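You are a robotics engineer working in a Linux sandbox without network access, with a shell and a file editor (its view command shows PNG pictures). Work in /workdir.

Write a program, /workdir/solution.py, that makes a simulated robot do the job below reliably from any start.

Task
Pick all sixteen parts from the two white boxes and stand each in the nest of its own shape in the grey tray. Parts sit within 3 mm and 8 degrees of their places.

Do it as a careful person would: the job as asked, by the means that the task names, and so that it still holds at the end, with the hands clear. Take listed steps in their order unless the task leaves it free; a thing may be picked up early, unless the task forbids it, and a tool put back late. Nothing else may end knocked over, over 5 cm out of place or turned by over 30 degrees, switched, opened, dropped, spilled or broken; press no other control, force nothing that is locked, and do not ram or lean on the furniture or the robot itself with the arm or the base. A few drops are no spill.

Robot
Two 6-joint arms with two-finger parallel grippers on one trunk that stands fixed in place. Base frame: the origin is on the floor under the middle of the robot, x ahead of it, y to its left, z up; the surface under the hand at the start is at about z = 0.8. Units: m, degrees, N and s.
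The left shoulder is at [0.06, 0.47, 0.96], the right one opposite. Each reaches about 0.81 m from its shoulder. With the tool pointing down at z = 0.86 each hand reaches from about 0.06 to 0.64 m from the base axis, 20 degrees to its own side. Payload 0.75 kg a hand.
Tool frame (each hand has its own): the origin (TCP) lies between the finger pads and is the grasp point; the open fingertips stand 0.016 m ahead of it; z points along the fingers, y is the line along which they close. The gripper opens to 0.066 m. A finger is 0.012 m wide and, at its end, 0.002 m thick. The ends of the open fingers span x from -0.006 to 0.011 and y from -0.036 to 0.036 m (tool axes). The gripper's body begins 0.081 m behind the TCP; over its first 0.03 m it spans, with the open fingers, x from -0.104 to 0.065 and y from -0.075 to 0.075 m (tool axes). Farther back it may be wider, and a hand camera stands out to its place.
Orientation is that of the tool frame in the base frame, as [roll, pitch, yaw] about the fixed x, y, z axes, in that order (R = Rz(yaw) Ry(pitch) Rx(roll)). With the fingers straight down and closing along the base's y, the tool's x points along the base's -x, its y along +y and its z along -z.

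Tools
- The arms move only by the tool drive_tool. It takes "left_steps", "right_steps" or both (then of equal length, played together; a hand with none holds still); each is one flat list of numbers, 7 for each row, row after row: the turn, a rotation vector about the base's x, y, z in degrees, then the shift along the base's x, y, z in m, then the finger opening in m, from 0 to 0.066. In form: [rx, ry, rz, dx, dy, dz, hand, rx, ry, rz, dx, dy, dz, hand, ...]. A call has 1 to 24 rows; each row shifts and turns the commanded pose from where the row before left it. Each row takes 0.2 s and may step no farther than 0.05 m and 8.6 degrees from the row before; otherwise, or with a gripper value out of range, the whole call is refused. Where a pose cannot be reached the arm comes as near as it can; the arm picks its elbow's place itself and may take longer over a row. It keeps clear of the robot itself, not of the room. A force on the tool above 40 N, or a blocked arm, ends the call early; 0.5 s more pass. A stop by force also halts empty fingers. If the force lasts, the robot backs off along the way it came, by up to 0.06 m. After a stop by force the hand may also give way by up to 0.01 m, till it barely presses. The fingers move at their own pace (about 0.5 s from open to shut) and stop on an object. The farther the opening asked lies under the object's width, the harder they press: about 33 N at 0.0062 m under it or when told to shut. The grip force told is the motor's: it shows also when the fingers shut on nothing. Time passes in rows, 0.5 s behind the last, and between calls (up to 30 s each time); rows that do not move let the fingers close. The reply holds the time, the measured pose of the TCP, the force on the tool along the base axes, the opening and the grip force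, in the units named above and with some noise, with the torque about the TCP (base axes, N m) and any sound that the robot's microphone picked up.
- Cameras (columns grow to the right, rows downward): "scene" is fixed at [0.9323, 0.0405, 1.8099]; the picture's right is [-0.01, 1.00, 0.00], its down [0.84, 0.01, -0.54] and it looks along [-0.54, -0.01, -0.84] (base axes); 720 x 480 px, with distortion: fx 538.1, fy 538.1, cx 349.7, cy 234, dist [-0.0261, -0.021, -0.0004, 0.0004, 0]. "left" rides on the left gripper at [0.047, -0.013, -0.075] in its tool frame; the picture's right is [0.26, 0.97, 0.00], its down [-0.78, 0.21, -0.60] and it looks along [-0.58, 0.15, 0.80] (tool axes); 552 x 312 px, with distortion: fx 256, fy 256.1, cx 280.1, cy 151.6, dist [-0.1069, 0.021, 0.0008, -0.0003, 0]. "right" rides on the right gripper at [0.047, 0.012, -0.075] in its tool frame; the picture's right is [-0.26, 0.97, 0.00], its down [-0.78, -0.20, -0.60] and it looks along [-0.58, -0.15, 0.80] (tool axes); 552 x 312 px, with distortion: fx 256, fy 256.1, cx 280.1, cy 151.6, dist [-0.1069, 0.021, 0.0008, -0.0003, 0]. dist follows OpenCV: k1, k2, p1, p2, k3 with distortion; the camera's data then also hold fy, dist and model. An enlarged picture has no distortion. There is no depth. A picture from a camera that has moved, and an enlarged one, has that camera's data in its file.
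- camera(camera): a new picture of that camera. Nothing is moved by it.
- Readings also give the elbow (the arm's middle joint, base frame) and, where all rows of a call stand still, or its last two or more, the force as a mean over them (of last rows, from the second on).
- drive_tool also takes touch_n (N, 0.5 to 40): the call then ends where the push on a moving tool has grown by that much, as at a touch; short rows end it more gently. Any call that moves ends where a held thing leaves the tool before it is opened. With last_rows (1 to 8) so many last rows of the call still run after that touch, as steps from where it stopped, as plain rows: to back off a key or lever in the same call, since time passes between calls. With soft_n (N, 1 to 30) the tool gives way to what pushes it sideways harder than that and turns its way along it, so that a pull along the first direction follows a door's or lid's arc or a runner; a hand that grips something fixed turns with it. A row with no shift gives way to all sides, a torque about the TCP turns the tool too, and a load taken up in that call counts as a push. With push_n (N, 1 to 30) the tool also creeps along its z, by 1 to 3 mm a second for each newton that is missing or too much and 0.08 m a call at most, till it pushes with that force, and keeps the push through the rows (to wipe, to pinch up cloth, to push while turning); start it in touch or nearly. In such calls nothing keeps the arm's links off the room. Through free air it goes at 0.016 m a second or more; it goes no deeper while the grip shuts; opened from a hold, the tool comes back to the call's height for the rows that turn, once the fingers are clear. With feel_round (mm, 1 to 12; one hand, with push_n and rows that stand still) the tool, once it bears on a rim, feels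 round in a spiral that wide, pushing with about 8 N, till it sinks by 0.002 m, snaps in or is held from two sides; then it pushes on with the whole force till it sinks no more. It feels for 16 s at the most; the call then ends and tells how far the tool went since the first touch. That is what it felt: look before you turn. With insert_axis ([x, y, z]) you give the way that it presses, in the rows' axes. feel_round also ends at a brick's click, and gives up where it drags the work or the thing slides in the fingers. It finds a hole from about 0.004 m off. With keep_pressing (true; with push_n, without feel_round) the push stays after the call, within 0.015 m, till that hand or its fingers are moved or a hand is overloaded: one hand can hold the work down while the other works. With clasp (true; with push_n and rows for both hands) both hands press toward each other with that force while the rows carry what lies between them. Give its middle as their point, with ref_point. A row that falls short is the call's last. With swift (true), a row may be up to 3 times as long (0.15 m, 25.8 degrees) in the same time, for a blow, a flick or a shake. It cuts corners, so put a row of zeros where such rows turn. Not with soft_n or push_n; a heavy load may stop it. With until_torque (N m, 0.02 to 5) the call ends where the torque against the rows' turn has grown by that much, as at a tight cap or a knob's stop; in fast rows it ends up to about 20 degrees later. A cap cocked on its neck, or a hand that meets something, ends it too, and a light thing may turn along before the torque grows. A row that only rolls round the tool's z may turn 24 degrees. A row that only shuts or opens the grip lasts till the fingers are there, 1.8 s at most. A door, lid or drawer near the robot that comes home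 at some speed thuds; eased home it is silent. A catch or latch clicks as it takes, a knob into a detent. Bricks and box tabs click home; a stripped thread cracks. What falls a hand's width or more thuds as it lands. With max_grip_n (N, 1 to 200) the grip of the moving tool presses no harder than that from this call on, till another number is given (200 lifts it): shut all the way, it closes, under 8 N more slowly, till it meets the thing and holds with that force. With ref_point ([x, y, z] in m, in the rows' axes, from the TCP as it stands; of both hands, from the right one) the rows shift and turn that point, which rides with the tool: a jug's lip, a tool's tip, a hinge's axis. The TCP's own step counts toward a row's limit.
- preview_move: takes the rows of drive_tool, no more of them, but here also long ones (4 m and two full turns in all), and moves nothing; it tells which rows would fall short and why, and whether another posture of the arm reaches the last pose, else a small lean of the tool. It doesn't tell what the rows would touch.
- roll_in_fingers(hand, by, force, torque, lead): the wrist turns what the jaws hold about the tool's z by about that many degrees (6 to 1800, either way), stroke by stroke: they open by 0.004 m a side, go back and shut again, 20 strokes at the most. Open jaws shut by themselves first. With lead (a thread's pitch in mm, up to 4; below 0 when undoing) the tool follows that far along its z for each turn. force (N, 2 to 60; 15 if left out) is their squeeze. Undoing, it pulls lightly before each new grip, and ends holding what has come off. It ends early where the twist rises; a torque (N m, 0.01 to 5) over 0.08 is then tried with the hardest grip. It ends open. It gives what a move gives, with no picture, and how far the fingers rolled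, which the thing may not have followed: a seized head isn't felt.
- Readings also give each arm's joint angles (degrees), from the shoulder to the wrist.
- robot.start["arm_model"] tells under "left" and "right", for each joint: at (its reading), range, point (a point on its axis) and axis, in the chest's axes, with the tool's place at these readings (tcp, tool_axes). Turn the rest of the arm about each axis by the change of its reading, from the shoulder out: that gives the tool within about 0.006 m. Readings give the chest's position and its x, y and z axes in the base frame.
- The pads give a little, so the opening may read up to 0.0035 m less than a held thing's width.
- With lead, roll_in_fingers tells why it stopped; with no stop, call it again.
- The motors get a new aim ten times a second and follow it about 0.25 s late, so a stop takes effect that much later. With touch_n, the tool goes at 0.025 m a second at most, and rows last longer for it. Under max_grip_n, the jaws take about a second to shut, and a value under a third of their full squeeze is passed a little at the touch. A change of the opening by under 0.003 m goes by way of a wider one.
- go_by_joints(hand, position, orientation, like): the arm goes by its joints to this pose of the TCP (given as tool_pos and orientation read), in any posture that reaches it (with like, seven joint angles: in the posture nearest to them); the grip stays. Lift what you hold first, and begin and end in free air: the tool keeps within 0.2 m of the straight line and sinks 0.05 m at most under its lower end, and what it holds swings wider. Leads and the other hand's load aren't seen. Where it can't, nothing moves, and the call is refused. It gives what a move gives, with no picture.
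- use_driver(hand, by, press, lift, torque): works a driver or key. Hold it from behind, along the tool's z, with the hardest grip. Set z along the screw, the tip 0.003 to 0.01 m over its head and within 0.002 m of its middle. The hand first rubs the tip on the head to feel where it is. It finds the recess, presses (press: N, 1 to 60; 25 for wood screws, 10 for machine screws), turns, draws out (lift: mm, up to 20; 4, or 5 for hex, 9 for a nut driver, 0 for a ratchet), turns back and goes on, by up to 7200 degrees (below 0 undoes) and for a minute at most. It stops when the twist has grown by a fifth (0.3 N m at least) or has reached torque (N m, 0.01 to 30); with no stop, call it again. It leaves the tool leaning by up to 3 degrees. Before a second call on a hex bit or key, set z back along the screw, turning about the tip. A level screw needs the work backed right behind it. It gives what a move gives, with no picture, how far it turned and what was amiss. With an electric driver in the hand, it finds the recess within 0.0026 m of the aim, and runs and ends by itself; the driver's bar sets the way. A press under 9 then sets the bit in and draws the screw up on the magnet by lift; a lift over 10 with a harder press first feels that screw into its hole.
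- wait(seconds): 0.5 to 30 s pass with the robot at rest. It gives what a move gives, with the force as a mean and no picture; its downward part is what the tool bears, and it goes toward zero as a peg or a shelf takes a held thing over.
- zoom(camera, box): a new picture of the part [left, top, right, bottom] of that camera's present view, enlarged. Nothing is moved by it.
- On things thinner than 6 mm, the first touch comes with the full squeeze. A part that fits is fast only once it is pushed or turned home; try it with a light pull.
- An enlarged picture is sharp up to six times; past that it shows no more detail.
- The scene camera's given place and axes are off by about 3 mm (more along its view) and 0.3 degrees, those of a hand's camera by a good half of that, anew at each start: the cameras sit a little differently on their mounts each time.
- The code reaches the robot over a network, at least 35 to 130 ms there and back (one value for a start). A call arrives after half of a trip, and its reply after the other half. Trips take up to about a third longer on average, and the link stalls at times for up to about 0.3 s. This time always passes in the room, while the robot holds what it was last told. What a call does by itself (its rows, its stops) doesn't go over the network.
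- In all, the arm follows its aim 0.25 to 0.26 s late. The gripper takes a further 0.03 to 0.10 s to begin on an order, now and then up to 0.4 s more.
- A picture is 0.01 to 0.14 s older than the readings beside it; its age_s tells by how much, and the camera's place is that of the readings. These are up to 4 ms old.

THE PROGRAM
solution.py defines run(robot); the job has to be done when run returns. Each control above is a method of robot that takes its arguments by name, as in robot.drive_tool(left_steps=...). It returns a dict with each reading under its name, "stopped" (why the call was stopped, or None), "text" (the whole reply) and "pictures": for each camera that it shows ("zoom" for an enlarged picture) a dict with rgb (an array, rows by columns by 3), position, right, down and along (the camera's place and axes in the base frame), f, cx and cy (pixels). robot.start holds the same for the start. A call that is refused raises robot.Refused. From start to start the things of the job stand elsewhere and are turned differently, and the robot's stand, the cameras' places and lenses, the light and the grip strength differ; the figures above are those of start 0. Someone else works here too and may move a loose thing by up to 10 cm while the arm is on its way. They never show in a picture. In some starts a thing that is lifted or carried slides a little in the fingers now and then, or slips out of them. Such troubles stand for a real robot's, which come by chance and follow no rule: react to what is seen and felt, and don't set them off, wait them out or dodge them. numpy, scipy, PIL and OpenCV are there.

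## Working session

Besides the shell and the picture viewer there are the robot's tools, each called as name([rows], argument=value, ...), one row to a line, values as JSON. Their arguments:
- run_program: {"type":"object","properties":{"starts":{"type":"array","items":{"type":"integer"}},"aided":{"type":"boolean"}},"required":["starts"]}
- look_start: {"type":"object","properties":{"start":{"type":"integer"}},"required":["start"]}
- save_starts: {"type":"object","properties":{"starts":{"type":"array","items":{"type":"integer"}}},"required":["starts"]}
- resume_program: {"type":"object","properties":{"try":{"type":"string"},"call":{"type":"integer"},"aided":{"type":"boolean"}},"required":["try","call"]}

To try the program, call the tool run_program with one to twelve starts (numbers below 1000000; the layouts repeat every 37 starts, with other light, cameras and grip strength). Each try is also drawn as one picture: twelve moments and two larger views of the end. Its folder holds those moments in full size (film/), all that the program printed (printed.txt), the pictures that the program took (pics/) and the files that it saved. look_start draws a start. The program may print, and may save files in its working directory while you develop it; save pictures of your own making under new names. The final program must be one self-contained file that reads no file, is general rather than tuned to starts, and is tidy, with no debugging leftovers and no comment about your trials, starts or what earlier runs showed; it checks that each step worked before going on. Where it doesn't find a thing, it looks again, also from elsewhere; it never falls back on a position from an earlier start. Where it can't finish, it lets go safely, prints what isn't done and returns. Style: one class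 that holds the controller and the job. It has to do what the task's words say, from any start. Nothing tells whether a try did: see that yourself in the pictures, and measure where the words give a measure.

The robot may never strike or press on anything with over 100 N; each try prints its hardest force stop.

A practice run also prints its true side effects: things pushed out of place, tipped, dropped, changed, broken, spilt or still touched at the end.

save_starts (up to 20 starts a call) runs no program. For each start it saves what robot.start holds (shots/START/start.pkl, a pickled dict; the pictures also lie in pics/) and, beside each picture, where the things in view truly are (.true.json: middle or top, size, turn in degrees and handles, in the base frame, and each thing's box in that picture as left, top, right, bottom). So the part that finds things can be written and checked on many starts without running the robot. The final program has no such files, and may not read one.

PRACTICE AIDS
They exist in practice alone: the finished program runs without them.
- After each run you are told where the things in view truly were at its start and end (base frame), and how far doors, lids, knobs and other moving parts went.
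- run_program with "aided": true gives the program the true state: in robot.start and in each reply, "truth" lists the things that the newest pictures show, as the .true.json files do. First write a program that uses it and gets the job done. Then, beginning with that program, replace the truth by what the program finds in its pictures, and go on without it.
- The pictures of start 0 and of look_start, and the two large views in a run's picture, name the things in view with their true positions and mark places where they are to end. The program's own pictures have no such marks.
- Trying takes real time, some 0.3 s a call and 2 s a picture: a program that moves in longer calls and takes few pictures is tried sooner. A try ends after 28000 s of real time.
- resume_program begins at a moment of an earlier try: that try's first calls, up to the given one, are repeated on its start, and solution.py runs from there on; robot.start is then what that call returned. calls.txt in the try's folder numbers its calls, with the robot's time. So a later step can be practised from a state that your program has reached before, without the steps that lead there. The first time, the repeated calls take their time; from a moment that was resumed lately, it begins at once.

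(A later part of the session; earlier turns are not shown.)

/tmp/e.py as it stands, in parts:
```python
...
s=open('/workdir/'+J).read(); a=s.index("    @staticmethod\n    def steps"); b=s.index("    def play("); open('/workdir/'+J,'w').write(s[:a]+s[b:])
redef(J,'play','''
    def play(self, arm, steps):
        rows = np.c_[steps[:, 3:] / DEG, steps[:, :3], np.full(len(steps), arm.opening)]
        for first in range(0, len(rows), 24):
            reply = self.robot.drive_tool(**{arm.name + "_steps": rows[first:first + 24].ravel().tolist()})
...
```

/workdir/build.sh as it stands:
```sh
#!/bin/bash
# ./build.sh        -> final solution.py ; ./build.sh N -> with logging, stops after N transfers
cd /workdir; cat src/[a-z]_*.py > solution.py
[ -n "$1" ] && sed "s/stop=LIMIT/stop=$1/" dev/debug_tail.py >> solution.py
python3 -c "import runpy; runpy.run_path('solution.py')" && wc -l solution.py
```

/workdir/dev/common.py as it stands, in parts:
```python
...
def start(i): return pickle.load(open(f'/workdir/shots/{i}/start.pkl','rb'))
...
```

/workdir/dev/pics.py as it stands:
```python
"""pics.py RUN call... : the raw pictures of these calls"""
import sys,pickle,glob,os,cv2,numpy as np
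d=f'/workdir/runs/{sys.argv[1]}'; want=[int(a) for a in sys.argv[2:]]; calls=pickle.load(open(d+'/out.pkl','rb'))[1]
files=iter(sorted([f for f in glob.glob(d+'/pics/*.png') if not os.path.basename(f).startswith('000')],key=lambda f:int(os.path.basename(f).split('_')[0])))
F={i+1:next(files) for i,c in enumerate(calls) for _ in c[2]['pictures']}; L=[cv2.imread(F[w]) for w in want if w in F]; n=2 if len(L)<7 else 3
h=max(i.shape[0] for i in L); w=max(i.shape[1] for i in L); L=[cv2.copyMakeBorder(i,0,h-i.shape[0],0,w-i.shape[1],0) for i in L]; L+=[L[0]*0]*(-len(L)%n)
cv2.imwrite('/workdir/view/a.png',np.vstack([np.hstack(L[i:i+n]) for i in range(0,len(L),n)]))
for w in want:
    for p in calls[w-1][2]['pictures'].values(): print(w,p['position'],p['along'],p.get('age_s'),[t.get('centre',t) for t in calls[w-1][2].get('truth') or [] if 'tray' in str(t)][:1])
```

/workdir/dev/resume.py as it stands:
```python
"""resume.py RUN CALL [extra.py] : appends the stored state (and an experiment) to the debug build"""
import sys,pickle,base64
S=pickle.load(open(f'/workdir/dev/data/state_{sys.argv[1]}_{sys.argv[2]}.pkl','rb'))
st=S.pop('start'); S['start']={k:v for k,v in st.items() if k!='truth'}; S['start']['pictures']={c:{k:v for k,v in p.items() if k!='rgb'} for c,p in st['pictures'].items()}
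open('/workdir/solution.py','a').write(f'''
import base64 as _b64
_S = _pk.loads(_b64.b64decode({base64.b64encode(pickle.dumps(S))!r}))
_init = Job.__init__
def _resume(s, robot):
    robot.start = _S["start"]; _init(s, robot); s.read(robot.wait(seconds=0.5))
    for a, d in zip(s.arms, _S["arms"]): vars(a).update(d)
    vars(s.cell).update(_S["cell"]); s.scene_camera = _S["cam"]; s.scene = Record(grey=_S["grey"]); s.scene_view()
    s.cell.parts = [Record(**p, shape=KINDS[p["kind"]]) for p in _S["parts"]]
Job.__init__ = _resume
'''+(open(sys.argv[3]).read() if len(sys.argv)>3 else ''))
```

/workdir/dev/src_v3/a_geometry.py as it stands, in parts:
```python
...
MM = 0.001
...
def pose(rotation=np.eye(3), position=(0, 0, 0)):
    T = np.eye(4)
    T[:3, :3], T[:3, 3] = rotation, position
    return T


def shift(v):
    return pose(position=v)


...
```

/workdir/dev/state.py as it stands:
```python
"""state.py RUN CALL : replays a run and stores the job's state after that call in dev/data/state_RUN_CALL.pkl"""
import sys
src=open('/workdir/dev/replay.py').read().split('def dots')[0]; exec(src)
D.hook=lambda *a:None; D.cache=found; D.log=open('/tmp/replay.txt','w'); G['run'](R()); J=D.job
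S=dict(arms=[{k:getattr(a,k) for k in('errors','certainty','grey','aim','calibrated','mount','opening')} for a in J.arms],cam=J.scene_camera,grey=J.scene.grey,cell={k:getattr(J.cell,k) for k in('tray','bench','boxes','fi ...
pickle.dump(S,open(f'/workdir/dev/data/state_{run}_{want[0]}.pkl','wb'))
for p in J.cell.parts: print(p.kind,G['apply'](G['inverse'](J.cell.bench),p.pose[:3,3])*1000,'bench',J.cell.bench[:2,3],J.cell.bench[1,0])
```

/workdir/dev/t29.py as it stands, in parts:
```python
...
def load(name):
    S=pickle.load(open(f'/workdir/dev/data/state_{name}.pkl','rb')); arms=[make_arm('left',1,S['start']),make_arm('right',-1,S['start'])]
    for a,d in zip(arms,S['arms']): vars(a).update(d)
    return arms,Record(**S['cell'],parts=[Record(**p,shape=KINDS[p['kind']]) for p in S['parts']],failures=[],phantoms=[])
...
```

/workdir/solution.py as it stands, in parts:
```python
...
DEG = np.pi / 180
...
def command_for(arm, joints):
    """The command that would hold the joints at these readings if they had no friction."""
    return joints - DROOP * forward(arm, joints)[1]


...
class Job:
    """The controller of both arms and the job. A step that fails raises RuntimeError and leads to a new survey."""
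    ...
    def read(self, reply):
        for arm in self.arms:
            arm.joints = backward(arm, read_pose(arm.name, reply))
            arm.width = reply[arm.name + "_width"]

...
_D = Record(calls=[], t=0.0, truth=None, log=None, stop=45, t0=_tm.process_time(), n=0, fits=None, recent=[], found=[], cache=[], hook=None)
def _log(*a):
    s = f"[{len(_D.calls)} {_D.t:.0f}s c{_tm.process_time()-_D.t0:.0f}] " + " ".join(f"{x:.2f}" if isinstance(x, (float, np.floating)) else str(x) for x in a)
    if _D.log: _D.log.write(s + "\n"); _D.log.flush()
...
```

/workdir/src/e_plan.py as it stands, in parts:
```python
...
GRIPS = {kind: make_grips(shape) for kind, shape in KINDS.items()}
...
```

run_program(starts=[95,76,53,56,61,41], aided=false)

```text
start 95: the program ran to its end; ended at 780 s after 532 calls; force stops 0; side effects: none; picture: runs/020_start95/film.png
truly, at the start (base frame, m): grey nest tray middle [0.571, -0.043, 0.811], turned -95.0 degrees; hex spacer middle [0.726, -0.23, 0.818], turned -53.0 degrees; hex spacer middle [0.427, 0.243, 0.818], turned 18.0 degrees; hex spacer middle [0.638, 0.422, 0.818], turned -120.0 degrees; round billet middle [0.553, 0.442, 0.819], turned 69.0 degrees; round billet middle [0.553, 0.242, 0.823], turned 72.0 degrees; guide pin middle [0.678, 0.302, 0.821], turned -101.0 degrees; guide pin middle [0.652, 0.205, 0.825], turned -11.0 degrees; square block middle [0.621, -0.556, 0.82], turned -124.0 degrees; square block middle [0.49, -0.495, 0.82], turned 121.0 degrees; corner stop middle [0.432, 0.07, 0.818], turned 115.0 degrees; corner stop middle [0.514, -0.286, 0.822], turned 127.0 degrees; clamp wedge middle [0.498, 0.241, 0.822], turned -167.0 degrees; clamp wedge middle [0.686,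 -0.488, 0.818], turned -156.0 degrees; feed cam middle [0.565, -0.482, 0.818], turned 18.0 degrees; feed cam middle [0.64, -0.4, 0.822], turned -58.0 degrees
truly, at the end (base frame, m): grey nest tray middle [0.571, -0.043, 0.811], turned -95.0 degrees; hex spacer middle [0.627, -0.049, 0.826], turned -5.0 degrees; hex spacer middle [0.581, 0.068, 0.826], turned -65.0 degrees; hex spacer middle [0.513, -0.067, 0.826], turned -96.0 degrees; round billet middle [0.571, -0.043, 0.827], turned -26.0 degrees; round billet middle [0.528, 0.101, 0.827], turned 60.0 degrees; guide pin middle [0.576, 0.012, 0.829], turned -155.0 degrees; guide pin middle [0.507, -0.122, 0.829], turned -58.0 degrees; square block middle [0.566, -0.099, 0.828], turned -95.0 degrees; square block middle [0.56, -0.155, 0.828], turned 85.0 degrees; corner stop middle [0.619, -0.106, 0.826], turned 175.0 degrees; corner stop middle [0.505, -0.18, 0.826], turned -95.0 degrees; clamp wedge middle [0.632, 0.006, 0.826], turned 174.0 degrees; clamp wedge middle [0.521, 0.046, 0.826], turned 84.0 degrees; feed cam middle [0.616, -0.164, 0.826], turned 175.0 degrees; feed cam middle [0.642, 0.063, 0.826], turned -96.0 degrees
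All sixteen parts stand in their nests.

start 76: the program ran to its end; ended at 697 s after 496 calls; force stops 0; side effects: none; picture: runs/020_start76/film.png
truly, at the start (base frame, m): grey nest tray middle [0.51, 0.06, 0.811], turned -90.0 degrees; hex spacer middle [0.698, -0.143, 0.818], turned -119.0 degrees; hex spacer middle [0.578, 0.463, 0.822], turned 78.0 degrees; hex spacer middle [0.474, 0.453, 0.822], turned -90.0 degrees; round billet middle [0.384, 0.374, 0.819], turned -38.0 degrees; round billet middle [0.39, 0.536, 0.819], turned -158.0 degrees; guide pin middle [0.549, 0.561, 0.821], turned 162.0 degrees; guide pin middle [0.563, 0.302, 0.825], turned -41.0 degrees; square block middle [0.601, -0.423, 0.82], turned -125.0 degrees; square block middle [0.426, -0.396, 0.82], turned -159.0 degrees; corner stop middle [0.462, 0.556, 0.818], turned 75.0 degrees; corner stop middle [0.499, -0.431, 0.818], turned -164.0 degrees; clamp wedge middle [0.533, 0.442, 0.822], turned -83.0 degrees; clamp wedge middle [0.366, -0.054, 0.818], turned 62.0 degrees; feed cam middle [0.651, -0.141, 0.818], turned -100.0 degrees; feed cam middle [0.454, -0.321, 0.822], turned 13.0 degrees
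truly, at the end (base frame, m): grey nest tray middle [0.51, 0.06, 0.811], turned -90.0 degrees; hex spacer middle [0.566, 0.06, 0.826], turned -60.0 degrees; hex spacer middle [0.453, 0.032, 0.826], turned 29.0 degrees; hex spacer middle [0.509, 0.172, 0.826], turned -60.0 degrees; round billet middle [0.51, 0.06, 0.827], turned -98.0 degrees; round billet middle [0.453, 0.2, 0.827], turned 154.0 degrees; guide pin middle [0.51, 0.116, 0.829], turned 118.0 degrees; guide pin middle [0.454, -0.024, 0.829], turned -64.0 degrees; square block middle [0.51, 0.004, 0.828], turned 1.0 degrees; square block middle [0.51, -0.052, 0.828], turned -179.0 degrees; corner stop middle [0.563, 0.002, 0.826], turned 180.0 degrees; corner stop middle [0.456, -0.083, 0.826], turned -90.0 degrees; clamp wedge middle [0.566, 0.115, 0.826], turned -180.0 degrees; clamp wedge middle [0.453, 0.143, 0.826], turned 90.0 degrees; feed cam middle [0.567, -0.056, 0.826], turned -179.0 degrees; feed cam middle [0.57, 0.172, 0.826], turned -91.0 degrees
Looking again, because the hex spacer is not where it was seen.
All sixteen parts stand in their nests.

start 53: the program ran to its end; ended at 692 s after 523 calls; force stops 0; side effects: none; picture: runs/020_start53/film.png
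truly, at the start (base frame, m): grey nest tray middle [0.412, -0.051, 0.811], turned -90.0 degrees; hex spacer middle [0.28, -0.194, 0.818], turned -158.0 degrees; hex spacer middle [0.439, 0.341, 0.822], turned -22.0 degrees; hex spacer middle [0.457, 0.224, 0.822], turned -13.0 degrees; round billet middle [0.286, 0.058, 0.819], turned -105.0 degrees; round billet middle [0.473, 0.422, 0.819], turned -17.0 degrees; guide pin middle [0.288, 0.287, 0.821], turned 13.0 degrees; guide pin middle [0.281, 0.199, 0.821], turned -172.0 degrees; square block middle [0.557, -0.321, 0.813], turned -104.0 degrees; square block middle [0.292, -0.105, 0.82], turned -104.0 degrees; corner stop middle [0.37, 0.411, 0.818], turned 13.0 degrees; corner stop middle [0.58, -0.235, 0.818], turned 100.0 degrees; clamp wedge middle [0.285, 0.121, 0.818], turned -144.0 degrees; clamp wedge middle [0.279, -0.283, 0.818], turned 168.0 degrees; feed cam middle [0.432, -0.327, 0.822], turned 103.0 degrees; feed cam middle [0.328, -0.491, 0.818], turned 7.0 degrees
truly, at the end (base frame, m): grey nest tray middle [0.412, -0.051, 0.811], turned -90.0 degrees; hex spacer middle [0.355, -0.08, 0.826], turned -150.0 degrees; hex spacer middle [0.468, -0.051, 0.826], turned -59.0 degrees; hex spacer middle [0.412, 0.06, 0.826], turned -60.0 degrees; round billet middle [0.412, -0.052, 0.827], turned -141.0 degrees; round billet middle [0.356, 0.088, 0.827], turned -76.0 degrees; guide pin middle [0.413, 0.004, 0.829], turned -7.0 degrees; guide pin middle [0.357, -0.136, 0.829], turned -158.0 degrees; square block middle [0.411, -0.108, 0.828], turned 0.0 degrees; square block middle [0.412, -0.163, 0.828], turned -90.0 degrees; corner stop middle [0.358, -0.194, 0.826], turned -90.0 degrees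; corner stop middle [0.465, -0.11, 0.826], turned -180.0 degrees; clamp wedge middle [0.355, 0.033, 0.826], turned 90.0 degrees; clamp wedge middle [0.469, 0.004, 0.826], turned 180.0 degrees; feed cam middle [0.468, -0.168, 0.826], turned -179.0 degrees; feed cam middle [0.473, 0.061, 0.826], turned -93.0 degrees
All sixteen parts stand in their nests.

start 56: the program ran to its end; ended at 817 s after 545 calls; force stops 0; side effects: none; picture: runs/020_start56/film.png
truly, at the start (base frame, m): grey nest tray middle [0.453, 0.077, 0.811], turned -91.0 degrees; hex spacer middle [0.335, -0.163, 0.818], turned -46.0 degrees; hex spacer middle [0.518, 0.421, 0.822], turned 97.0 degrees; hex spacer middle [0.473, 0.373, 0.822], turned 34.0 degrees; round billet middle [0.42, 0.526, 0.819], turned 129.0 degrees; round billet middle [0.409, 0.289, 0.823], turned 19.0 degrees; guide pin middle [0.323, 0.421, 0.821], turned -28.0 degrees; guide pin middle [0.339, 0.327, 0.821], turned -94.0 degrees; square block middle [0.601, -0.254, 0.824], turned 35.0 degrees; square block middle [0.529, -0.3, 0.824], turned -107.0 degrees; corner stop middle [0.508, 0.565, 0.818], turned 5.0 degrees; corner stop middle [0.375, -0.435, 0.818], turned 38.0 degrees; clamp wedge middle [0.548, 0.372, 0.822], turned -20.0 degrees; clamp wedge middle [0.434, -0.427, 0.818], turned 80.0 degrees; feed cam middle [0.546, -0.225, 0.822], turned -84.0 degrees; feed cam middle [0.395, -0.249, 0.822], turned 128.0 degrees
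truly, at the end (base frame, m): grey nest tray middle [0.453, 0.077, 0.811], turned -91.0 degrees; hex spacer middle [0.509, 0.076, 0.826], turned -2.0 degrees; hex spacer middle [0.456, 0.189, 0.826], turned 58.0 degrees; hex spacer middle [0.396, 0.05, 0.826], turned 28.0 degrees; round billet middle [0.4, 0.218, 0.827], turned 88.0 degrees; round billet middle [0.453, 0.077, 0.827], turned 173.0 degrees; guide pin middle [0.395, -0.006, 0.829], turned 39.0 degrees; guide pin middle [0.455, 0.132, 0.829], turned -137.0 degrees; square block middle [0.452, 0.022, 0.828], turned -1.0 degrees; square block middle [0.45, -0.035, 0.828], turned -1.0 degrees; corner stop middle [0.505, 0.017, 0.826], turned 180.0 degrees; corner stop middle [0.397, -0.064, 0.826], turned -91.0 degrees; clamp wedge middle [0.398, 0.162, 0.826], turned 89.0 degrees; clamp wedge middle [0.51, 0.131, 0.826], turned 179.0 degrees; feed cam middle [0.516, 0.188, 0.826], turned -91.0 degrees; feed cam middle [0.506, -0.04, 0.826], turned 179.0 degrees
Looking again, because the left arm was stopped (stopped in row 11 (left hand): the held thing left the tool; the commanded pose is now the measured one).
Looking again, because the left arm was stopped (stopped in row 8 (left hand): the held thing left the tool; the commanded pose is now the measured one).
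Looking again, because the square block is not where it was seen.
All sixteen parts stand in their nests.

start 61: the program ran to its end; ended at 1881 s after 1097 calls; force stops 0; side effects: kit spacer1 on the floor; picture: runs/020_start61/film.png
truly, at the start (base frame, m): grey nest tray middle [0.501, -0.092, 0.811], turned -84.0 degrees; hex spacer middle [0.557, -0.416, 0.822], turned -155.0 degrees; hex spacer middle [0.383, 0.189, 0.818], turned -76.0 degrees; hex spacer middle [0.474, 0.287, 0.822], turned 157.0 degrees; round billet middle [0.458, 0.394, 0.819], turned -156.0 degrees; round billet middle [0.592, 0.177, 0.823], turned -162.0 degrees; guide pin middle [0.587, 0.401, 0.821], turned -31.0 degrees; guide pin middle [0.508, 0.344, 0.821], turned -49.0 degrees; square block middle [0.648, -0.397, 0.823], turned -157.0 degrees; square block middle [0.685, -0.283, 0.82], turned 110.0 degrees; corner stop middle [0.579, 0.294, 0.822], turned -29.0 degrees; corner stop middle [0.445, -0.469, 0.822], turned 176.0 degrees; clamp wedge middle [0.523, 0.272, 0.822], turned -68.0 degrees; clamp wedge middle [0.5, -0.427, 0.822], turned -1.0 degrees; feed cam middle [0.548, -0.528, 0.818], turned -80.0 degrees; feed cam middle [0.565, -0.585, 0.818], turned -87.0 degrees
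truly, at the end (base frame, m): grey nest tray middle [0.501, -0.092, 0.811], turned -84.0 degrees; hex spacer middle [0.449, -0.126, 0.826], turned -144.0 degrees; hex spacer middle [0.49, 0.019, 0.826], turned 126.0 degrees; round billet middle [0.431, 0.041, 0.827], turned 154.0 degrees; round billet middle [0.501, -0.091, 0.827], turned -131.0 degrees; guide pin middle [0.454, -0.181, 0.829], turned -153.0 degrees; guide pin middle [0.496, -0.036, 0.829], turned -8.0 degrees; square block middle [0.513, -0.204, 0.828], turned 97.0 degrees; square block middle [0.507, -0.147, 0.828], turned 96.0 degrees; corner stop middle [0.561, -0.144, 0.826], turned -174.0 degrees; corner stop middle [0.463, -0.24, 0.826], turned -84.0 degrees; clamp wedge middle [0.551, -0.032, 0.826], turned -174.0 degrees; clamp wedge middle [0.436, -0.014, 0.826], turned 97.0 degrees; feed cam middle [0.55, 0.025, 0.826], turned -85.0 degrees; feed cam middle [0.569, -0.202, 0.826], turned -173.0 degrees; pusher head middle [0.443, -0.069, 0.83], turned 96.0 degrees
Looking again, because the round billet is not where it was seen.
Looking again, because the left arm was stopped (stopped in row 9 (left hand): the held thing left the tool; the commanded pose is now the measured one).
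Looking again, because the guide pin is not where it was seen.
Looking again, because the guide pin is not in the fingers.
Looking again, because the hex spacer is not where it was seen.
Looking again, because the hex spacer is not where it was seen.
Not done: no part in the nest for hex spacer

start 41: the program ran to its end; ended at 764 s after 508 calls; force stops 0; side effects: none; picture: runs/020_start41/film.png
truly, at the start (base frame, m): grey nest tray middle [0.433, -0.059, 0.811], turned -93.0 degrees; hex spacer middle [0.276, -0.25, 0.818], turned 176.0 degrees; hex spacer middle [0.359, 0.267, 0.822], turned 112.0 degrees; hex spacer middle [0.452, 0.299, 0.822], turned -42.0 degrees; round billet middle [0.339, 0.34, 0.823], turned 131.0 degrees; round billet middle [0.276, 0.26, 0.819], turned 102.0 degrees; guide pin middle [0.298, 0.158, 0.821], turned -160.0 degrees; guide pin middle [0.526, 0.328, 0.821], turned -54.0 degrees; square block middle [0.538, -0.487, 0.82], turned 159.0 degrees; square block middle [0.436, -0.513, 0.82], turned -26.0 degrees; corner stop middle [0.311, 0.455, 0.818], turned -58.0 degrees; corner stop middle [0.66, -0.225, 0.818], turned -75.0 degrees; clamp wedge middle [0.293, 0.025, 0.818], turned 46.0 degrees; clamp wedge middle [0.418, -0.352, 0.822], turned -57.0 degrees; feed cam middle [0.304, -0.516, 0.818], turned 103.0 degrees; feed cam middle [0.487, -0.329, 0.822], turned -94.0 degrees
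truly, at the end (base frame, m): grey nest tray middle [0.433, -0.059, 0.811], turned -93.0 degrees; hex spacer middle [0.376, -0.084, 0.826], turned -92.0 degrees; hex spacer middle [0.489, -0.061, 0.826], turned -2.0 degrees; hex spacer middle [0.439, 0.053, 0.826], turned -62.0 degrees; round billet middle [0.433, -0.06, 0.827], turned 81.0 degrees; round billet middle [0.383, 0.084, 0.827], turned 81.0 degrees; guide pin middle [0.436, -0.003, 0.829], turned -101.0 degrees; guide pin middle [0.372, -0.139, 0.829], turned -133.0 degrees; square block middle [0.431, -0.115, 0.828], turned -3.0 degrees; square block middle [0.428, -0.17, 0.828], turned -2.0 degrees; corner stop middle [0.373, -0.198, 0.826], turned -93.0 degrees; corner stop middle [0.484, -0.119, 0.826], turned 177.0 degrees; clamp wedge middle [0.38, 0.028, 0.826], turned 87.0 degrees; clamp wedge middle [0.492, -0.006, 0.826], turned 177.0 degrees; feed cam middle [0.484, -0.177, 0.826], turned 178.0 degrees; feed cam middle [0.499, 0.05, 0.826], turned -93.0 degrees
Looking again, because the round billet is not where it was seen.
All sixteen parts stand in their nests.
```

```bash
cd /workdir && dev/F 020_start61 3 | head -40; grep -n "SURVEY\|MOVE\|END" runs/020_start61/log.txt | sed -E 's/ +/ /g' | cut -c1-330 | head -30; dev/F 020_start56 3; dev/F 019_start65 3
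```

```text
81: [88] MOVE left round billet [459.6 391.7] nest 5 w 30 cost 0.22 0.22 lean [8, 7] q5 [0, -5]
 [89] travel [-0.6 0.5 0.8 -0. -0.4 -0.3]
 [90] travel [ 0.1 -1.8 0.1 -0.2 -0.1 -0. ]
 [91] FAIL see_part the round billet is not where it was seen 0
409: [370] MOVE left hex spacer [383.8 186.9] nest None w 22 cost 0.43 0.33 lean [7, 8] q5 [30, 60]
 [378] steer [-0.1 0.8 -1.7 0. -0. -0. ]
 [379] load 86/86 [-0.2 1. 0.3 -0.1 -0.4 -0. ] w 21.80
 [380] REPLY stopped in row 9 (left hand): the held thing left the tool; the commanded pose is now the measured one ['heard: thud, thud
 [380] FAIL drive the left arm was stopped (stopped in row 9 (left hand): the held thing left the tool; the commanded pose is now the m
501: [470] MOVE left guide pin [511.4 340. ] nest None w 18 cost 17.93 9.06 lean [42, 45] q5 [-36, -75]
 [470] SURVEY tray [502.2 -93.7] filled 14 guide 511,340 t64 s75 MISSING ['hex spacer']
 [471] travel [ 1.2 -0.5 1.7 0.4 -0.1 -0.3]
 [472] FAIL see_part the guide pin is not where it was seen 0
566: [553] MOVE right guide pin [383.2 -2.9] nest 1 w 18 cost 0.26 0.22 lean [8, 7] q5 [44, 0]
 [558] part 75 [ 0.3 0.4 0.1 -0. 0. 0. ]
 [559] steer [-1. 0.6 0.5 0.1 -0.2 -0.1]
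 [561] steer [ 1.1 -0.9 -1.4 -0.2 -0. -0. ]
 [562] FAIL see_load the guide pin is not in the fingers 
644: [633] MOVE right hex spacer [ 533.3 -184. ] nest None w 0 cost 0.56 6.07 lean [12, 12] q5 [2, -4]
 [633] SURVEY tray [502.2 -93.7] filled 15 hex s 533,-184 t86 s60 MISSING []
 [634] travel [-0.1 0.9 0.9 -0.1 0.2 -0.1]
 [635] FAIL see_part the hex spacer is not where it was seen 0
857: [962] MOVE right hex spacer [ 532.2 -133.9] nest 13 w 22 cost 14.12 2.67 lean [39, 22] q5 [-6, 42]
 [961] travel [-0.1 -2.3 -0.2 0.2 0.2 0. ]
 [963] travel [ 0.8 0.3 0.3 -0.2 -0.2 0. ]
 [964] FAIL see_part the hex spacer is not where it was seen 0
3:[17 8s c63] SURVEY tray [502.2 -93.7] filled 0 pushe 455,-354 t0 s97; feed 560,-588 t0 s95; round 593,175 t0 s92; clamp 524,270 t0 s91; corne 448,-469 t0 s91; clamp 500,-429 t0 s91; feed 544,-532 t0 s89; squar 685,-286 t0 s87; hex s 557,-419 t0 s85; round 460,392 t0 s84; squar 649,-399 t22 s84; hex s 475,285 t0 s83; corne 577,
26:[45 99s c66] MOVE right hex spacer [ 557.2 -418.5] nest 2 w 22 cost 0.00 0.00 lean [0, 0] q5 [-18, 5]
57:[70 129s c68] MOVE right pusher head [ 455.3 -354.2] nest 3 w 16 cost 0.00 0.40 lean [0, 0] q5 [12, -50]
78:[88 153s c69] MOVE left round billet [459.6 391.7] nest 5 w 30 cost 0.22 0.22 lean [8, 7] q5 [0, -5]
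85:[107 165s c123] SURVEY tray [502.2 -93.7] filled 2 round 398,428 t0 s98; feed 560,-588 t0 s94; round 593,175 t0 s93; corne 448,-470 t0 s91; clamp 524,270 t0 s91; feed 544,-532 t0 s90; squar 685,-286 t0 s88; clamp 500,-429 t0 s88; hex s 475,285 t0 s83; corne 577,291 t0 s82; squar 649,-399 t22 s81; guide 508,342 t0 s77; hex s 3
86:[107 165s c123] MOVE left round billet [397.6 427.8] nest 5 w 30 cost 0.22 0.22 lean [8, 7] q5 [5, -5]
113:[129 225s c124] MOVE right feed cam [ 560.2 -588.2] nest 11 w 25 cost 1.24 0.23 lean [8, 7] q5 [-110, 23]
153:[160 261s c126] MOVE right corner stop [ 448.2 -469.5] nest 0 w 30 cost 1.50 0.12 lean [0, 0] q5 [4, -65]
177:[180 286s c127] MOVE right clamp wedge [ 500.2 -429.5] nest 4 w 26 cost 0.88 1.06 lean [15, 15] q5 [10, -54]
201:[200 314s c128] MOVE left hex spacer [474.8 285. ] nest 10 w 22 cost 0.88 2.30 lean [15, 15] q5 [0, -9]
223:[219 340s c129] MOVE right square block [ 648.7 -399.1] nest 6 w 26 cost 5.35 0.23 lean [14, 7] q5 [-98, 27]
255:[245 378s c131] MOVE right square block [ 685.4 -285.7] nest 7 w 26 cost 4.58 2.14 lean [23, 22] q5 [-5, 45]
292:[274 407s c132] MOVE left guide pin [508.4 341.7] nest 9 w 18 cost 9.03 3.95 lean [30, 30] q5 [-110, -7]
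317:[295 437s c134] MOVE left round billet [592.8 175. ] nest None w 30 cost 1.50 1.09 lean [15, 15] q5 [39, 65]
331:[310 459s c135] MOVE right round billet [382.7 -2.3] nest 8 w 30 cost 0.26 0.59 lean [8, 7] q5 [44, -11]
353:[329 488s c139] MOVE left corner stop [576.6 290.9] nest None w 30 cost 2.08 2.33 lean [15, 15] q5 [91, 0]
368:[345 519s c140] MOVE right corner stop [381.3 -72.5] nest 12 w 30 cost 1.31 1.19 lean [15, 15] q5 [28, 32]
399:[370 551s c143] MOVE left hex spacer [383.8 186.9] nest None w 22 cost 0.43 0.33 lean [7, 8] q5 [30, 60]
423:[397 577s c212] SURVEY tray [502.2 -93.7] filled 12 feed 544,-532 t0 s91; clamp 524,270 t0 s90; guide 510,341 t51 s69 MISSING ['hex spacer']
424:[397 577s c214] MOVE left clamp wedge [523.7 270.3] nest 14 w 32 cost 15.76 7.37 lean [37, 37] q5 [108, -31]
446:[416 636s c216] MOVE right feed cam [ 544.3 -531.6] nest None w 25 cost 3.94 0.53 lean [7, 8] q5 [79, 60]
461:[432 667s c218] MOVE left feed cam [380.3 -1.8] nest 15 w 25 cost 7.64 8.02 lean [30, 30] q5 [-97, 124]
498:[470 715s c282] SURVEY tray [502.2 -93.7] filled 14 guide 511,340 t64 s75 MISSING ['hex spacer']
499:[470 715s c285] MOVE left guide pin [511.4 340. ] nest None w 18 cost 17.93 9.06 lean [42, 45] q5 [-36, -75]
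517:[488 756s c349] SURVEY tray [502.2 -93.7] filled 14 guide 695,-442 t0 s63 MISSING ['hex spacer']
543:[537 849s c408] MOVE left guide pin [584.6 400. ] nest None w 18 cost 0.22 0.26 lean [8, 8] q5 [5, 44]
558:[553 906s c409] MOVE right guide pin [383.2 -2.9] nest 1 w 18 cost 0.26 0.22 lean [8, 7] q5 [44, 0]
582:[579 929s c444] SURVEY tray [502.2 -93.7] filled 14 guide 373,30 t90 s91 MISSING ['hex spacer']
583:[579 929s c459] MOVE left guide pin [372.8 30.1] nest None w 18 cost 22.21 16.93 lean [30, 60] q5 [137, 115]
597:[594 988s c459] MOVE right guide pin [381.1 -5. ] nest 1 w 18 cost 0.26 0.22 lean [8, 7] q5 [-5, 0]
75: [77] MOVE left guide pin [330.8 427.5] nest 9 w 18 cost 0.00 0.00 lean [0, 0] q5 [4, -7]
 [84] steer [-1.3 0.1 -0.7 0.1 0.1 -0.2]
 [85] load 76/79 [-0.1 -0.1 0.3 0. -0.2 0. ] w 16.80
 [86] REPLY stopped in row 11 (left hand): the held thing left the tool; the commanded pose is now the measured one ['stopped in row 11
 [86] FAIL drive the left arm was stopped (stopped in row 11 (left hand): the held thing left the tool; the commanded pose is now the m
436: [409] MOVE left hex spacer [337.6 -4.1] nest 13 w 22 cost 1.15 1.74 lean [15, 15] q5 [71, 46]
 [417] steer [-0.7 0.1 -3. -0. 0.1 -0.1]
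 [418] load 62/69 [-0. 1.7 0.6 -0.1 -0.2 -0. ] w 21.70
 [419] REPLY stopped in row 8 (left hand): the held thing left the tool; the commanded pose is now the measured one ['stopped in row 8 
 [419] FAIL drive the left arm was stopped (stopped in row 8 (left hand): the held thing left the tool; the commanded pose is now the m
532: [502] MOVE right square block [ 600. -257.5] nest None w 40 cost 47.48 0.98 lean [7, 15] q5 [-113, 47]
 [503] travel [ 0.3 0.3 1.8 0.1 -0.6 0.1]
 [505] travel [ 0.2 0.4 -0.5 -0.5 0.3 0.1]
 [506] FAIL see_part the square block is not where it was seen 44
157: [148] MOVE left hex spacer [338.5 250.8] nest 2 w 22 cost 0.02 0.37 lean [0, 0] q5 [-43, -27]
 [155] steer [-0.3 0.2 -0.4 -0. 0.1 -0.3]
 [156] load 92/93 [ 0.1 -0.3 -0. -0.1 0.3 -0.2] w 21.80
 [157] REPLY stopped in row 8 (left hand): the held thing left the tool; the commanded pose is now the measured one ['stopped in row 8 
 [157] FAIL drive the left arm was stopped (stopped in row 8 (left hand): the held thing left the tool; the commanded pose is now the m
201: [174] MOVE left hex spacer [345. 180.8] nest 2 w 26 cost 26.86 19.08 lean [30, 60] q5 [14, 122]
 [201] steer [-0.8 -0.8 1. 0.2 -0.3 -0.1]
 [202] tray 257 0.85 [-0.4 -0.5 -0.4 0. ] 
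 [202] seated 2 hex spacer False 63 [7.8 1.4 4.1]
 [202] FAIL insert the hex spacer is not seen standing in its nest 
475: [447] MOVE right pusher head [ 524.6 -318. ] nest 3 w 36 cost 13.49 4.26 lean [30, 30] q5 [125, 83]
 [448] travel [-0.9 0.3 -0.2 -0.2 -0.1 0. ]
 [449] travel [ 0.3 -0.9 -1.2 0.4 0.1 -0.1]
 [450] FAIL see_part the pusher head is not where it was seen 0
```

```bash
cd /workdir && python - <<'E'
import pickle,numpy as np
for r,n in (('020_start61',380),('020_start61',561),('020_start56',86),('020_start56',419),('019_start65',157),('019_start39',124),('019_start39',427)):
    st,c,_=pickle.load(open(f'runs/{r}/out.pkl','rb')); name,kw,x=c[n-1]; h=list(kw)[0].split('_')[0]; p=c[n-2][2]; rows=np.reshape(kw[h+'_steps'],(-1,7))
    print(r,n,h,len(rows),'t',p['time_s'],x['time_s'],p[h+'_tool_pos'],x[h+'_tool_pos'],'w',p[h+'_width'],x[h+'_width'],'f',p[h+'_gripper_force'],x[h+'_gripper_force'],'step',(np.linalg.norm(rows[:,3:6],axis=1).max()*1000).round(),[l[:60] for l in x['text'].split('\n') if 'heard' in l])
E
cat /tmp/t30.txt | awk '/LEFT|\|/' | cut -c1-200; wc -l /tmp/t30.txt
```

```text
21 21 [-9. 25.] 19 | LEFT ('hex spacer', [375.0, 430.0], [10]) 44s
74 /tmp/t30.txtTraceback (most recent call last):
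  File "<stdin>", line 4, in <module>
KeyError: 'time_s'
```

```bash
cd /workdir && cat > dev/t33.py <<'E'
import pickle,numpy as np
for r,n in (('020_start61',380),('020_start61',561),('020_start56',86),('020_start56',419),('019_start65',157),('019_start39',124),('019_start39',427)):
    st,c,_=pickle.load(open(f'runs/{r}/out.pkl','rb')); name,kw,x=c[n-1]; h=list(kw)[0].split('_')[0]; p=[k[2] for k in c[:n-1] if k[0]=='drive_tool'][-1]; rows=np.reshape(kw[h+'_steps'],(-1,7))
    print(r,n,h,len(rows),'t',p['time_s'],x['time_s'],p[h+'_tool_pos'],x[h+'_tool_pos'],'w',p[h+'_width'],x[h+'_width'],'f',p[h+'_gripper_force'],x[h+'_gripper_force'],'step',(np.linalg.norm(rows[:,3:6],axis=1).max()*1000).round(),[l[:60] for l in x['text'].split('\n') if 'heard' in l])
E
python dev/t33.py; OMP_NUM_THREADS=1 python dev/pics.py 020_start61 379 562 472 91
```

```text
020_start61 380 left 9 t 567.6 570.3 [0.383, 0.1878, 0.892] [0.3797, 0.0016, 0.8923] w 0.0218 0.0 f 33.1 25.9 step 32.0 ['heard: thud, thud']
020_start61 561 right 8 t 920.0 922.2 [0.3835, 0.002, 0.8427] [0.3849, 0.0011, 0.8973] w 0.0168 0.0 f 32.5 25.5 step 13.0 []
020_start56 86 left 12 t 128.9 131.7 [0.3239, 0.4222, 0.8985] [0.458, 0.2166, 0.8986] w 0.0168 0.0 f 33.0 25.6 step 33.0 []
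020_start56 419 left 8 t 622.7 625.2 [0.3373, -0.0046, 0.8879] [0.5073, 0.0761, 0.9009] w 0.0217 0.0 f 33.2 26.1 step 33.0 []
019_start65 157 left 11 t 225.2 227.7 [0.3384, 0.2441, 0.8958] [0.3575, 0.0818, 0.9048] w 0.0218 0.0 f 33.2 25.5 step 33.0 []
019_start39 124 left 8 t 197.3 199.8 [0.5531, 0.5617, 0.8443] [0.5534, 0.5611, 0.8991] w 0.0168 0.0 f 26.0 20.4 step 12.0 []
019_start39 427 left 8 t 614.7 616.9 [0.5101, 0.168, 0.847] [0.5096, 0.1681, 0.9003] w 0.0221 0.023 f 25.8 0.2 step 12.0 []
379 [0.3252 0.1936 0.9601] [ 0.6969 -0.0709 -0.7137] 0.13 []
562 [ 0.3251 -0.0021  0.9644] [ 0.709   0.0427 -0.704 ] 0.133 []
472 [0.4147 0.4029 0.9329] [ 0.7888 -0.1277 -0.6011] 0.112 []
91 [0.3982 0.3916 0.9641] [ 0.7105 -0.0044 -0.7037] 0.128 []
```

View /workdir/view/a.png

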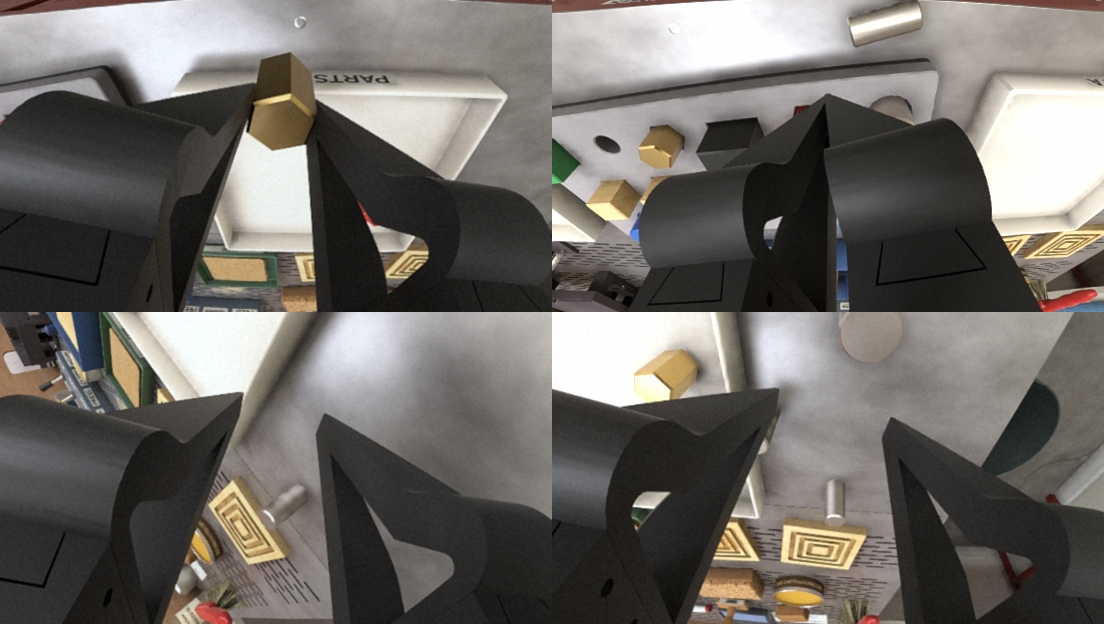

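```bash
cd /workdir && python - <<'E'
import glob,re,numpy as np,pickle,os
for f in sorted(glob.glob('runs/0[012][0-9]_start*/log.txt')):
    out=[]; mv=''
    for l in open(f):
        if 'MOVE' in l: mv=l.split('MOVE ')[1][:14]; k=0
        m=re.match(r'\[(\d+) .*  load (\S+) \[(.*?)\] w (\S+)',l)
        if m:
            v=np.array(m[3].split(),float); k+=1
            if len(v)==6 and (v[2]>1.8 or abs(v[4])>6): out.append(f"{m[1]}:{mv[:10]}#{k} z{v[2]} p{v[4]}")
        if 'FAIL' in l and ('left the tool' in l or 'in the fingers' in l): out.append('OUT '+l.split()[0][1:]+' '+mv)
    p=f.replace('log.txt','out.pkl')
    if os.path.exists(p):
        c=pickle.load(open(p,'rb'))[1]
        for i,(n,kw,r) in enumerate(c):
            if n=='drive_tool':
                h=list(kw)[0].split('_')[0]
                if kw[h+'_steps'][-1]==0 and r[h+'_gripper_force']<12: out.append(f"LOOSE {i+1} w{r[h+'_width']}")
    if out: print(f[5:-8],out[:7])
E
```

```text
012_start7 ['154:right push#3 z4.1 p-2.8']
012_start9 ['75:left hex s#2 z3.4 p-23.3', '77:left hex s#3 z2.9 p-9.3', '83:left hex s#6 z3.9 p11.4', '123:left hex s#1 z2.0 p-21.0', '125:left hex s#2 z4.4 p0.3']
013_start2 ['70:right corn#2 z7.1 p7.5', '160:left clamp#2 z4.2 p0.6', 'OUT 197 left hex space', 'OUT 198 left hex space']
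014_start28 ['OUT 49 left round bil']
015_start11 ['534:right clam#1 z2.1 p-19.4', '539:right clam#2 z1.6 p8.5']
015_start20 ['304:left guide#11 z1.4 p6.5']
015_start5 ['118:right push#1 z5.2 p-20.9', '121:right push#2 z-4.8 p20.9', '485:right squa#1 z0.6 p-11.5', '490:right squa#2 z7.7 p-10.3']
019_start39 ['OUT 124 left guide pin', '149:left round#1 z2.4 p-1.6', '245:left round#1 z2.0 p-1.9', '367:right corn#1 z3.3 p-2.7', '409:left round#1 z2.9 p-1.2', 'OUT 428 left hex space', '634:left round#1 z2.2 p-1.4']
019_start65 ['OUT 157 left hex space', '474:left clamp#1 z2.4 p-4.8']
020_start41 ['313:right corn#1 z2.0 p0.4']
020_start53 ['118:right push#3 z4.8 p2.2', '132:right push#10 z4.6 p-4.1']
020_start56 ['OUT 86 left guide pin', 'OUT 419 left hex space']
020_start61 ['OUT 380 left hex space', 'OUT 562 right guide pi']
```

```bash
cd /workdir && export OMP_NUM_THREADS=1 && python - <<'E'
import pickle
c=pickle.load(open('runs/019_start39/out.pkl','rb'))[1]
for i in range(425,431): n,kw,r=c[i]; print(i+1,n,r.get('time_s'),r.get('left_width'),r.get('left_gripper_force'))
E
dev/L 020_start56 70 86 | cut -c1-110; python dev/state.py 020_start56 77 >/dev/null; cat > dev/x_deep.py <<'E'
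for _k in ("guide pin", "hex spacer", "round billet"):
    for _g in GRIPS[_k]:
        if abs(_g.pose[2, 2]) > 0.5: _g.pose = shift(-Z * 10 * MM) @ _g.pose
E
./build.sh 2 && python dev/resume.py 020_start56 77 dev/x_deep.py
```

```text
426 drive_tool 614.7 0.0221 25.8
427 drive_tool 616.9 0.023 0.2
428 camera None None None
429 wait 618.2 0.0 19.7
430 drive_tool 619.5 0.012 0.0
431 drive_tool 623.3 0.012 0.1
[70 steer [ 0.7 0.5 1.2 -0.1 -0.1 -0.1]
[71 load 82/85 [-0. -0. -0. 0. -0. -0.] w 28.60
[71 tray 99 0.84 [ 0.1 -0.4 -0. 0.1] miss [-0.2 1.4 2.5 -0.1 -0.2 0. ]
[72 PRESS [ -0.2 1. -11.4 -0.3 -0.3 0. ] F [0.4, -0.4, 1.3]
[73 load 82/81 [-0.1 0.1 0. -0. -0.1 0. ] w 28.60
[73 tray 100 0.84 [ 0.8 0.3 0. -0. ] miss [ -0.8 0.7 -11.5 -0.3 -0.4 0. ]
[74 PRESS [ -0.7 0.7 -16.5 -0.4 -0.5 0. ] F [-0.6, -0.2, 7.3]
[76 steer [-0.3 -0.8 0.7 -0.2 0.1 -0.2]
[77 tray 133 0.85 [-0.9 0. -0. -0.1] 
[77 seated 5 round billet True 76 [-0.6 0.4 7. ]
[77 MOVE left guide pin [330.8 427.5] nest 9 w 18 cost 0.00 0.00 lean [0, 0] q5 [4, -7]
[78 travel [ 1.3 -0.4 1.5 0.2 -0.3 0.1]
[79 part 69 [-1.2 -0.3 0.1 0. 0. 0. ]
[80 steer [-0. 1.6 0.5 -0. 0. 0.2]
[81 part 73 [-0.5 0.2 0.3 -0. 0. 0. ]
[82 steer [-0.1 -0.1 0.5 -0.1 -0. 0.4]
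[84 steer [-1.3 0.1 -0.7 0.1 0.1 -0.2]
[85 load 76/79 [-0.1 -0.1 0.3 0. -0.2 0. ] w 16.80
[86 REPLY stopped in row 11 (left hand): the held thing left the tool; the commanded pose is now the measured 
[86 FAIL drive the left arm was stopped (stopped in row 11 (left hand): the held thing left the tool; the comm
1807 solution.py
```

resume_program(try="020_start56", call=77, aided=true)

```text
start 56: the program ran to its end; ended at 219 s after 63 calls; force stops 0; side effects: none; picture: runs/021_start56/film.png
truly, at the start (base frame, m): grey nest tray middle [0.453, 0.077, 0.811], turned -91.0 degrees; hex spacer middle [0.335, -0.163, 0.818], turned -46.0 degrees; hex spacer middle [0.518, 0.421, 0.822], turned 97.0 degrees; hex spacer middle [0.473, 0.373, 0.822], turned 34.0 degrees; round billet middle [0.42, 0.526, 0.819], turned 129.0 degrees; round billet middle [0.409, 0.289, 0.823], turned 19.0 degrees; guide pin middle [0.323, 0.421, 0.821], turned -28.0 degrees; guide pin middle [0.339, 0.327, 0.821], turned -94.0 degrees; square block middle [0.601, -0.254, 0.824], turned 35.0 degrees; square block middle [0.529, -0.3, 0.824], turned -107.0 degrees; corner stop middle [0.508, 0.565, 0.818], turned 5.0 degrees; corner stop middle [0.375, -0.435, 0.818], turned 38.0 degrees; clamp wedge middle [0.548, 0.372, 0.822], turned -20.0 degrees; clamp wedge middle [0.434, -0.427, 0.818], turned 80.0 degrees; feed cam middle [0.546, -0.225, 0.822], turned -84.0 degrees; feed cam middle [0.395, -0.249, 0.822], turned 128.0 degrees
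truly, at the end (base frame, m): grey nest tray middle [0.453, 0.077, 0.811], turned -91.0 degrees; hex spacer middle [0.335, -0.163, 0.818], turned -46.0 degrees; hex spacer middle [0.518, 0.421, 0.822], turned 97.0 degrees; hex spacer middle [0.473, 0.373, 0.822], turned 34.0 degrees; round billet middle [0.4, 0.218, 0.827], turned 88.0 degrees; round billet middle [0.409, 0.289, 0.823], turned 19.0 degrees; guide pin middle [0.411, 0.316, 0.825], turned -64.0 degrees; guide pin middle [0.339, 0.327, 0.821], turned -94.0 degrees; square block middle [0.601, -0.254, 0.824], turned 35.0 degrees; square block middle [0.451, -0.035, 0.828], turned -1.0 degrees; corner stop middle [0.508, 0.565, 0.818], turned 5.0 degrees; corner stop middle [0.375, -0.435, 0.818], turned 38.0 degrees; clamp wedge middle [0.548, 0.372, 0.822], turned -20.0 degrees; clamp wedge middle [0.434, -0.427, 0.818], turned 80.0 degrees; feed cam middle [0.546, -0.225, 0.822], turned -84.0 degrees; feed cam middle [0.395, -0.249, 0.822], turned 128.0 degrees
Looking again, because the left arm was stopped (stopped in row 11 (left hand): the held thing left the tool; the commanded pose is now the measured one).
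```

```bash
cd /workdir && cat > dev/x_drop.py <<'E'

_rng = np.random.default_rng(); _D.drop = False; _D.drops = 0
_carry, _play, _init0 = Job.carry, Job.play, Job.__init__
def _init1(s, robot):
    global _rng
    _rng = np.random.default_rng(int(robot.start["pictures"]["scene"]["f"] * 100)); _init0(s, robot)
def _carry2(s, arm, goals):
    _D.drop = _rng.random() < 0.12 + 0.025 * len(s.cell.filled) and _D.drops < 6
    try: return _carry(s, arm, goals)
    finally: _D.drop = False
def _play2(s, arm, steps):
    if not _D.drop: return _play(s, arm, steps)
    _D.drop = False; _D.drops += 1
    k = int(_rng.integers(0, min(len(steps), 19))); steps = np.vstack([steps, np.zeros((4, 6))])[:k + 4]
    rows = np.c_[steps[:, 3:] / DEG, steps[:, :3], np.zeros(len(steps))]; rows[k:k + 2, 6] = arm.width + 4 * MM
    r = s.robot.drive_tool(**{arm.name + "_steps": rows.ravel().tolist()}); s.read(r); arm.aim = command_for(arm, arm.joints)
    _log("DROP", arm.load.kind, r[arm.name + "_tool_pos"], "edge", round((r[arm.name + "_tool_pos"][0] - s.cell.bench[0, 3]) / MM))
    raise RuntimeError("drop")
Job.carry, Job.play, Job.__init__ = _carry2, _play2, _init1
PATIENCE = 6
E
./build.sh 60 && cat dev/x_drop.py >> solution.py
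```

```text
1807 solution.py
```

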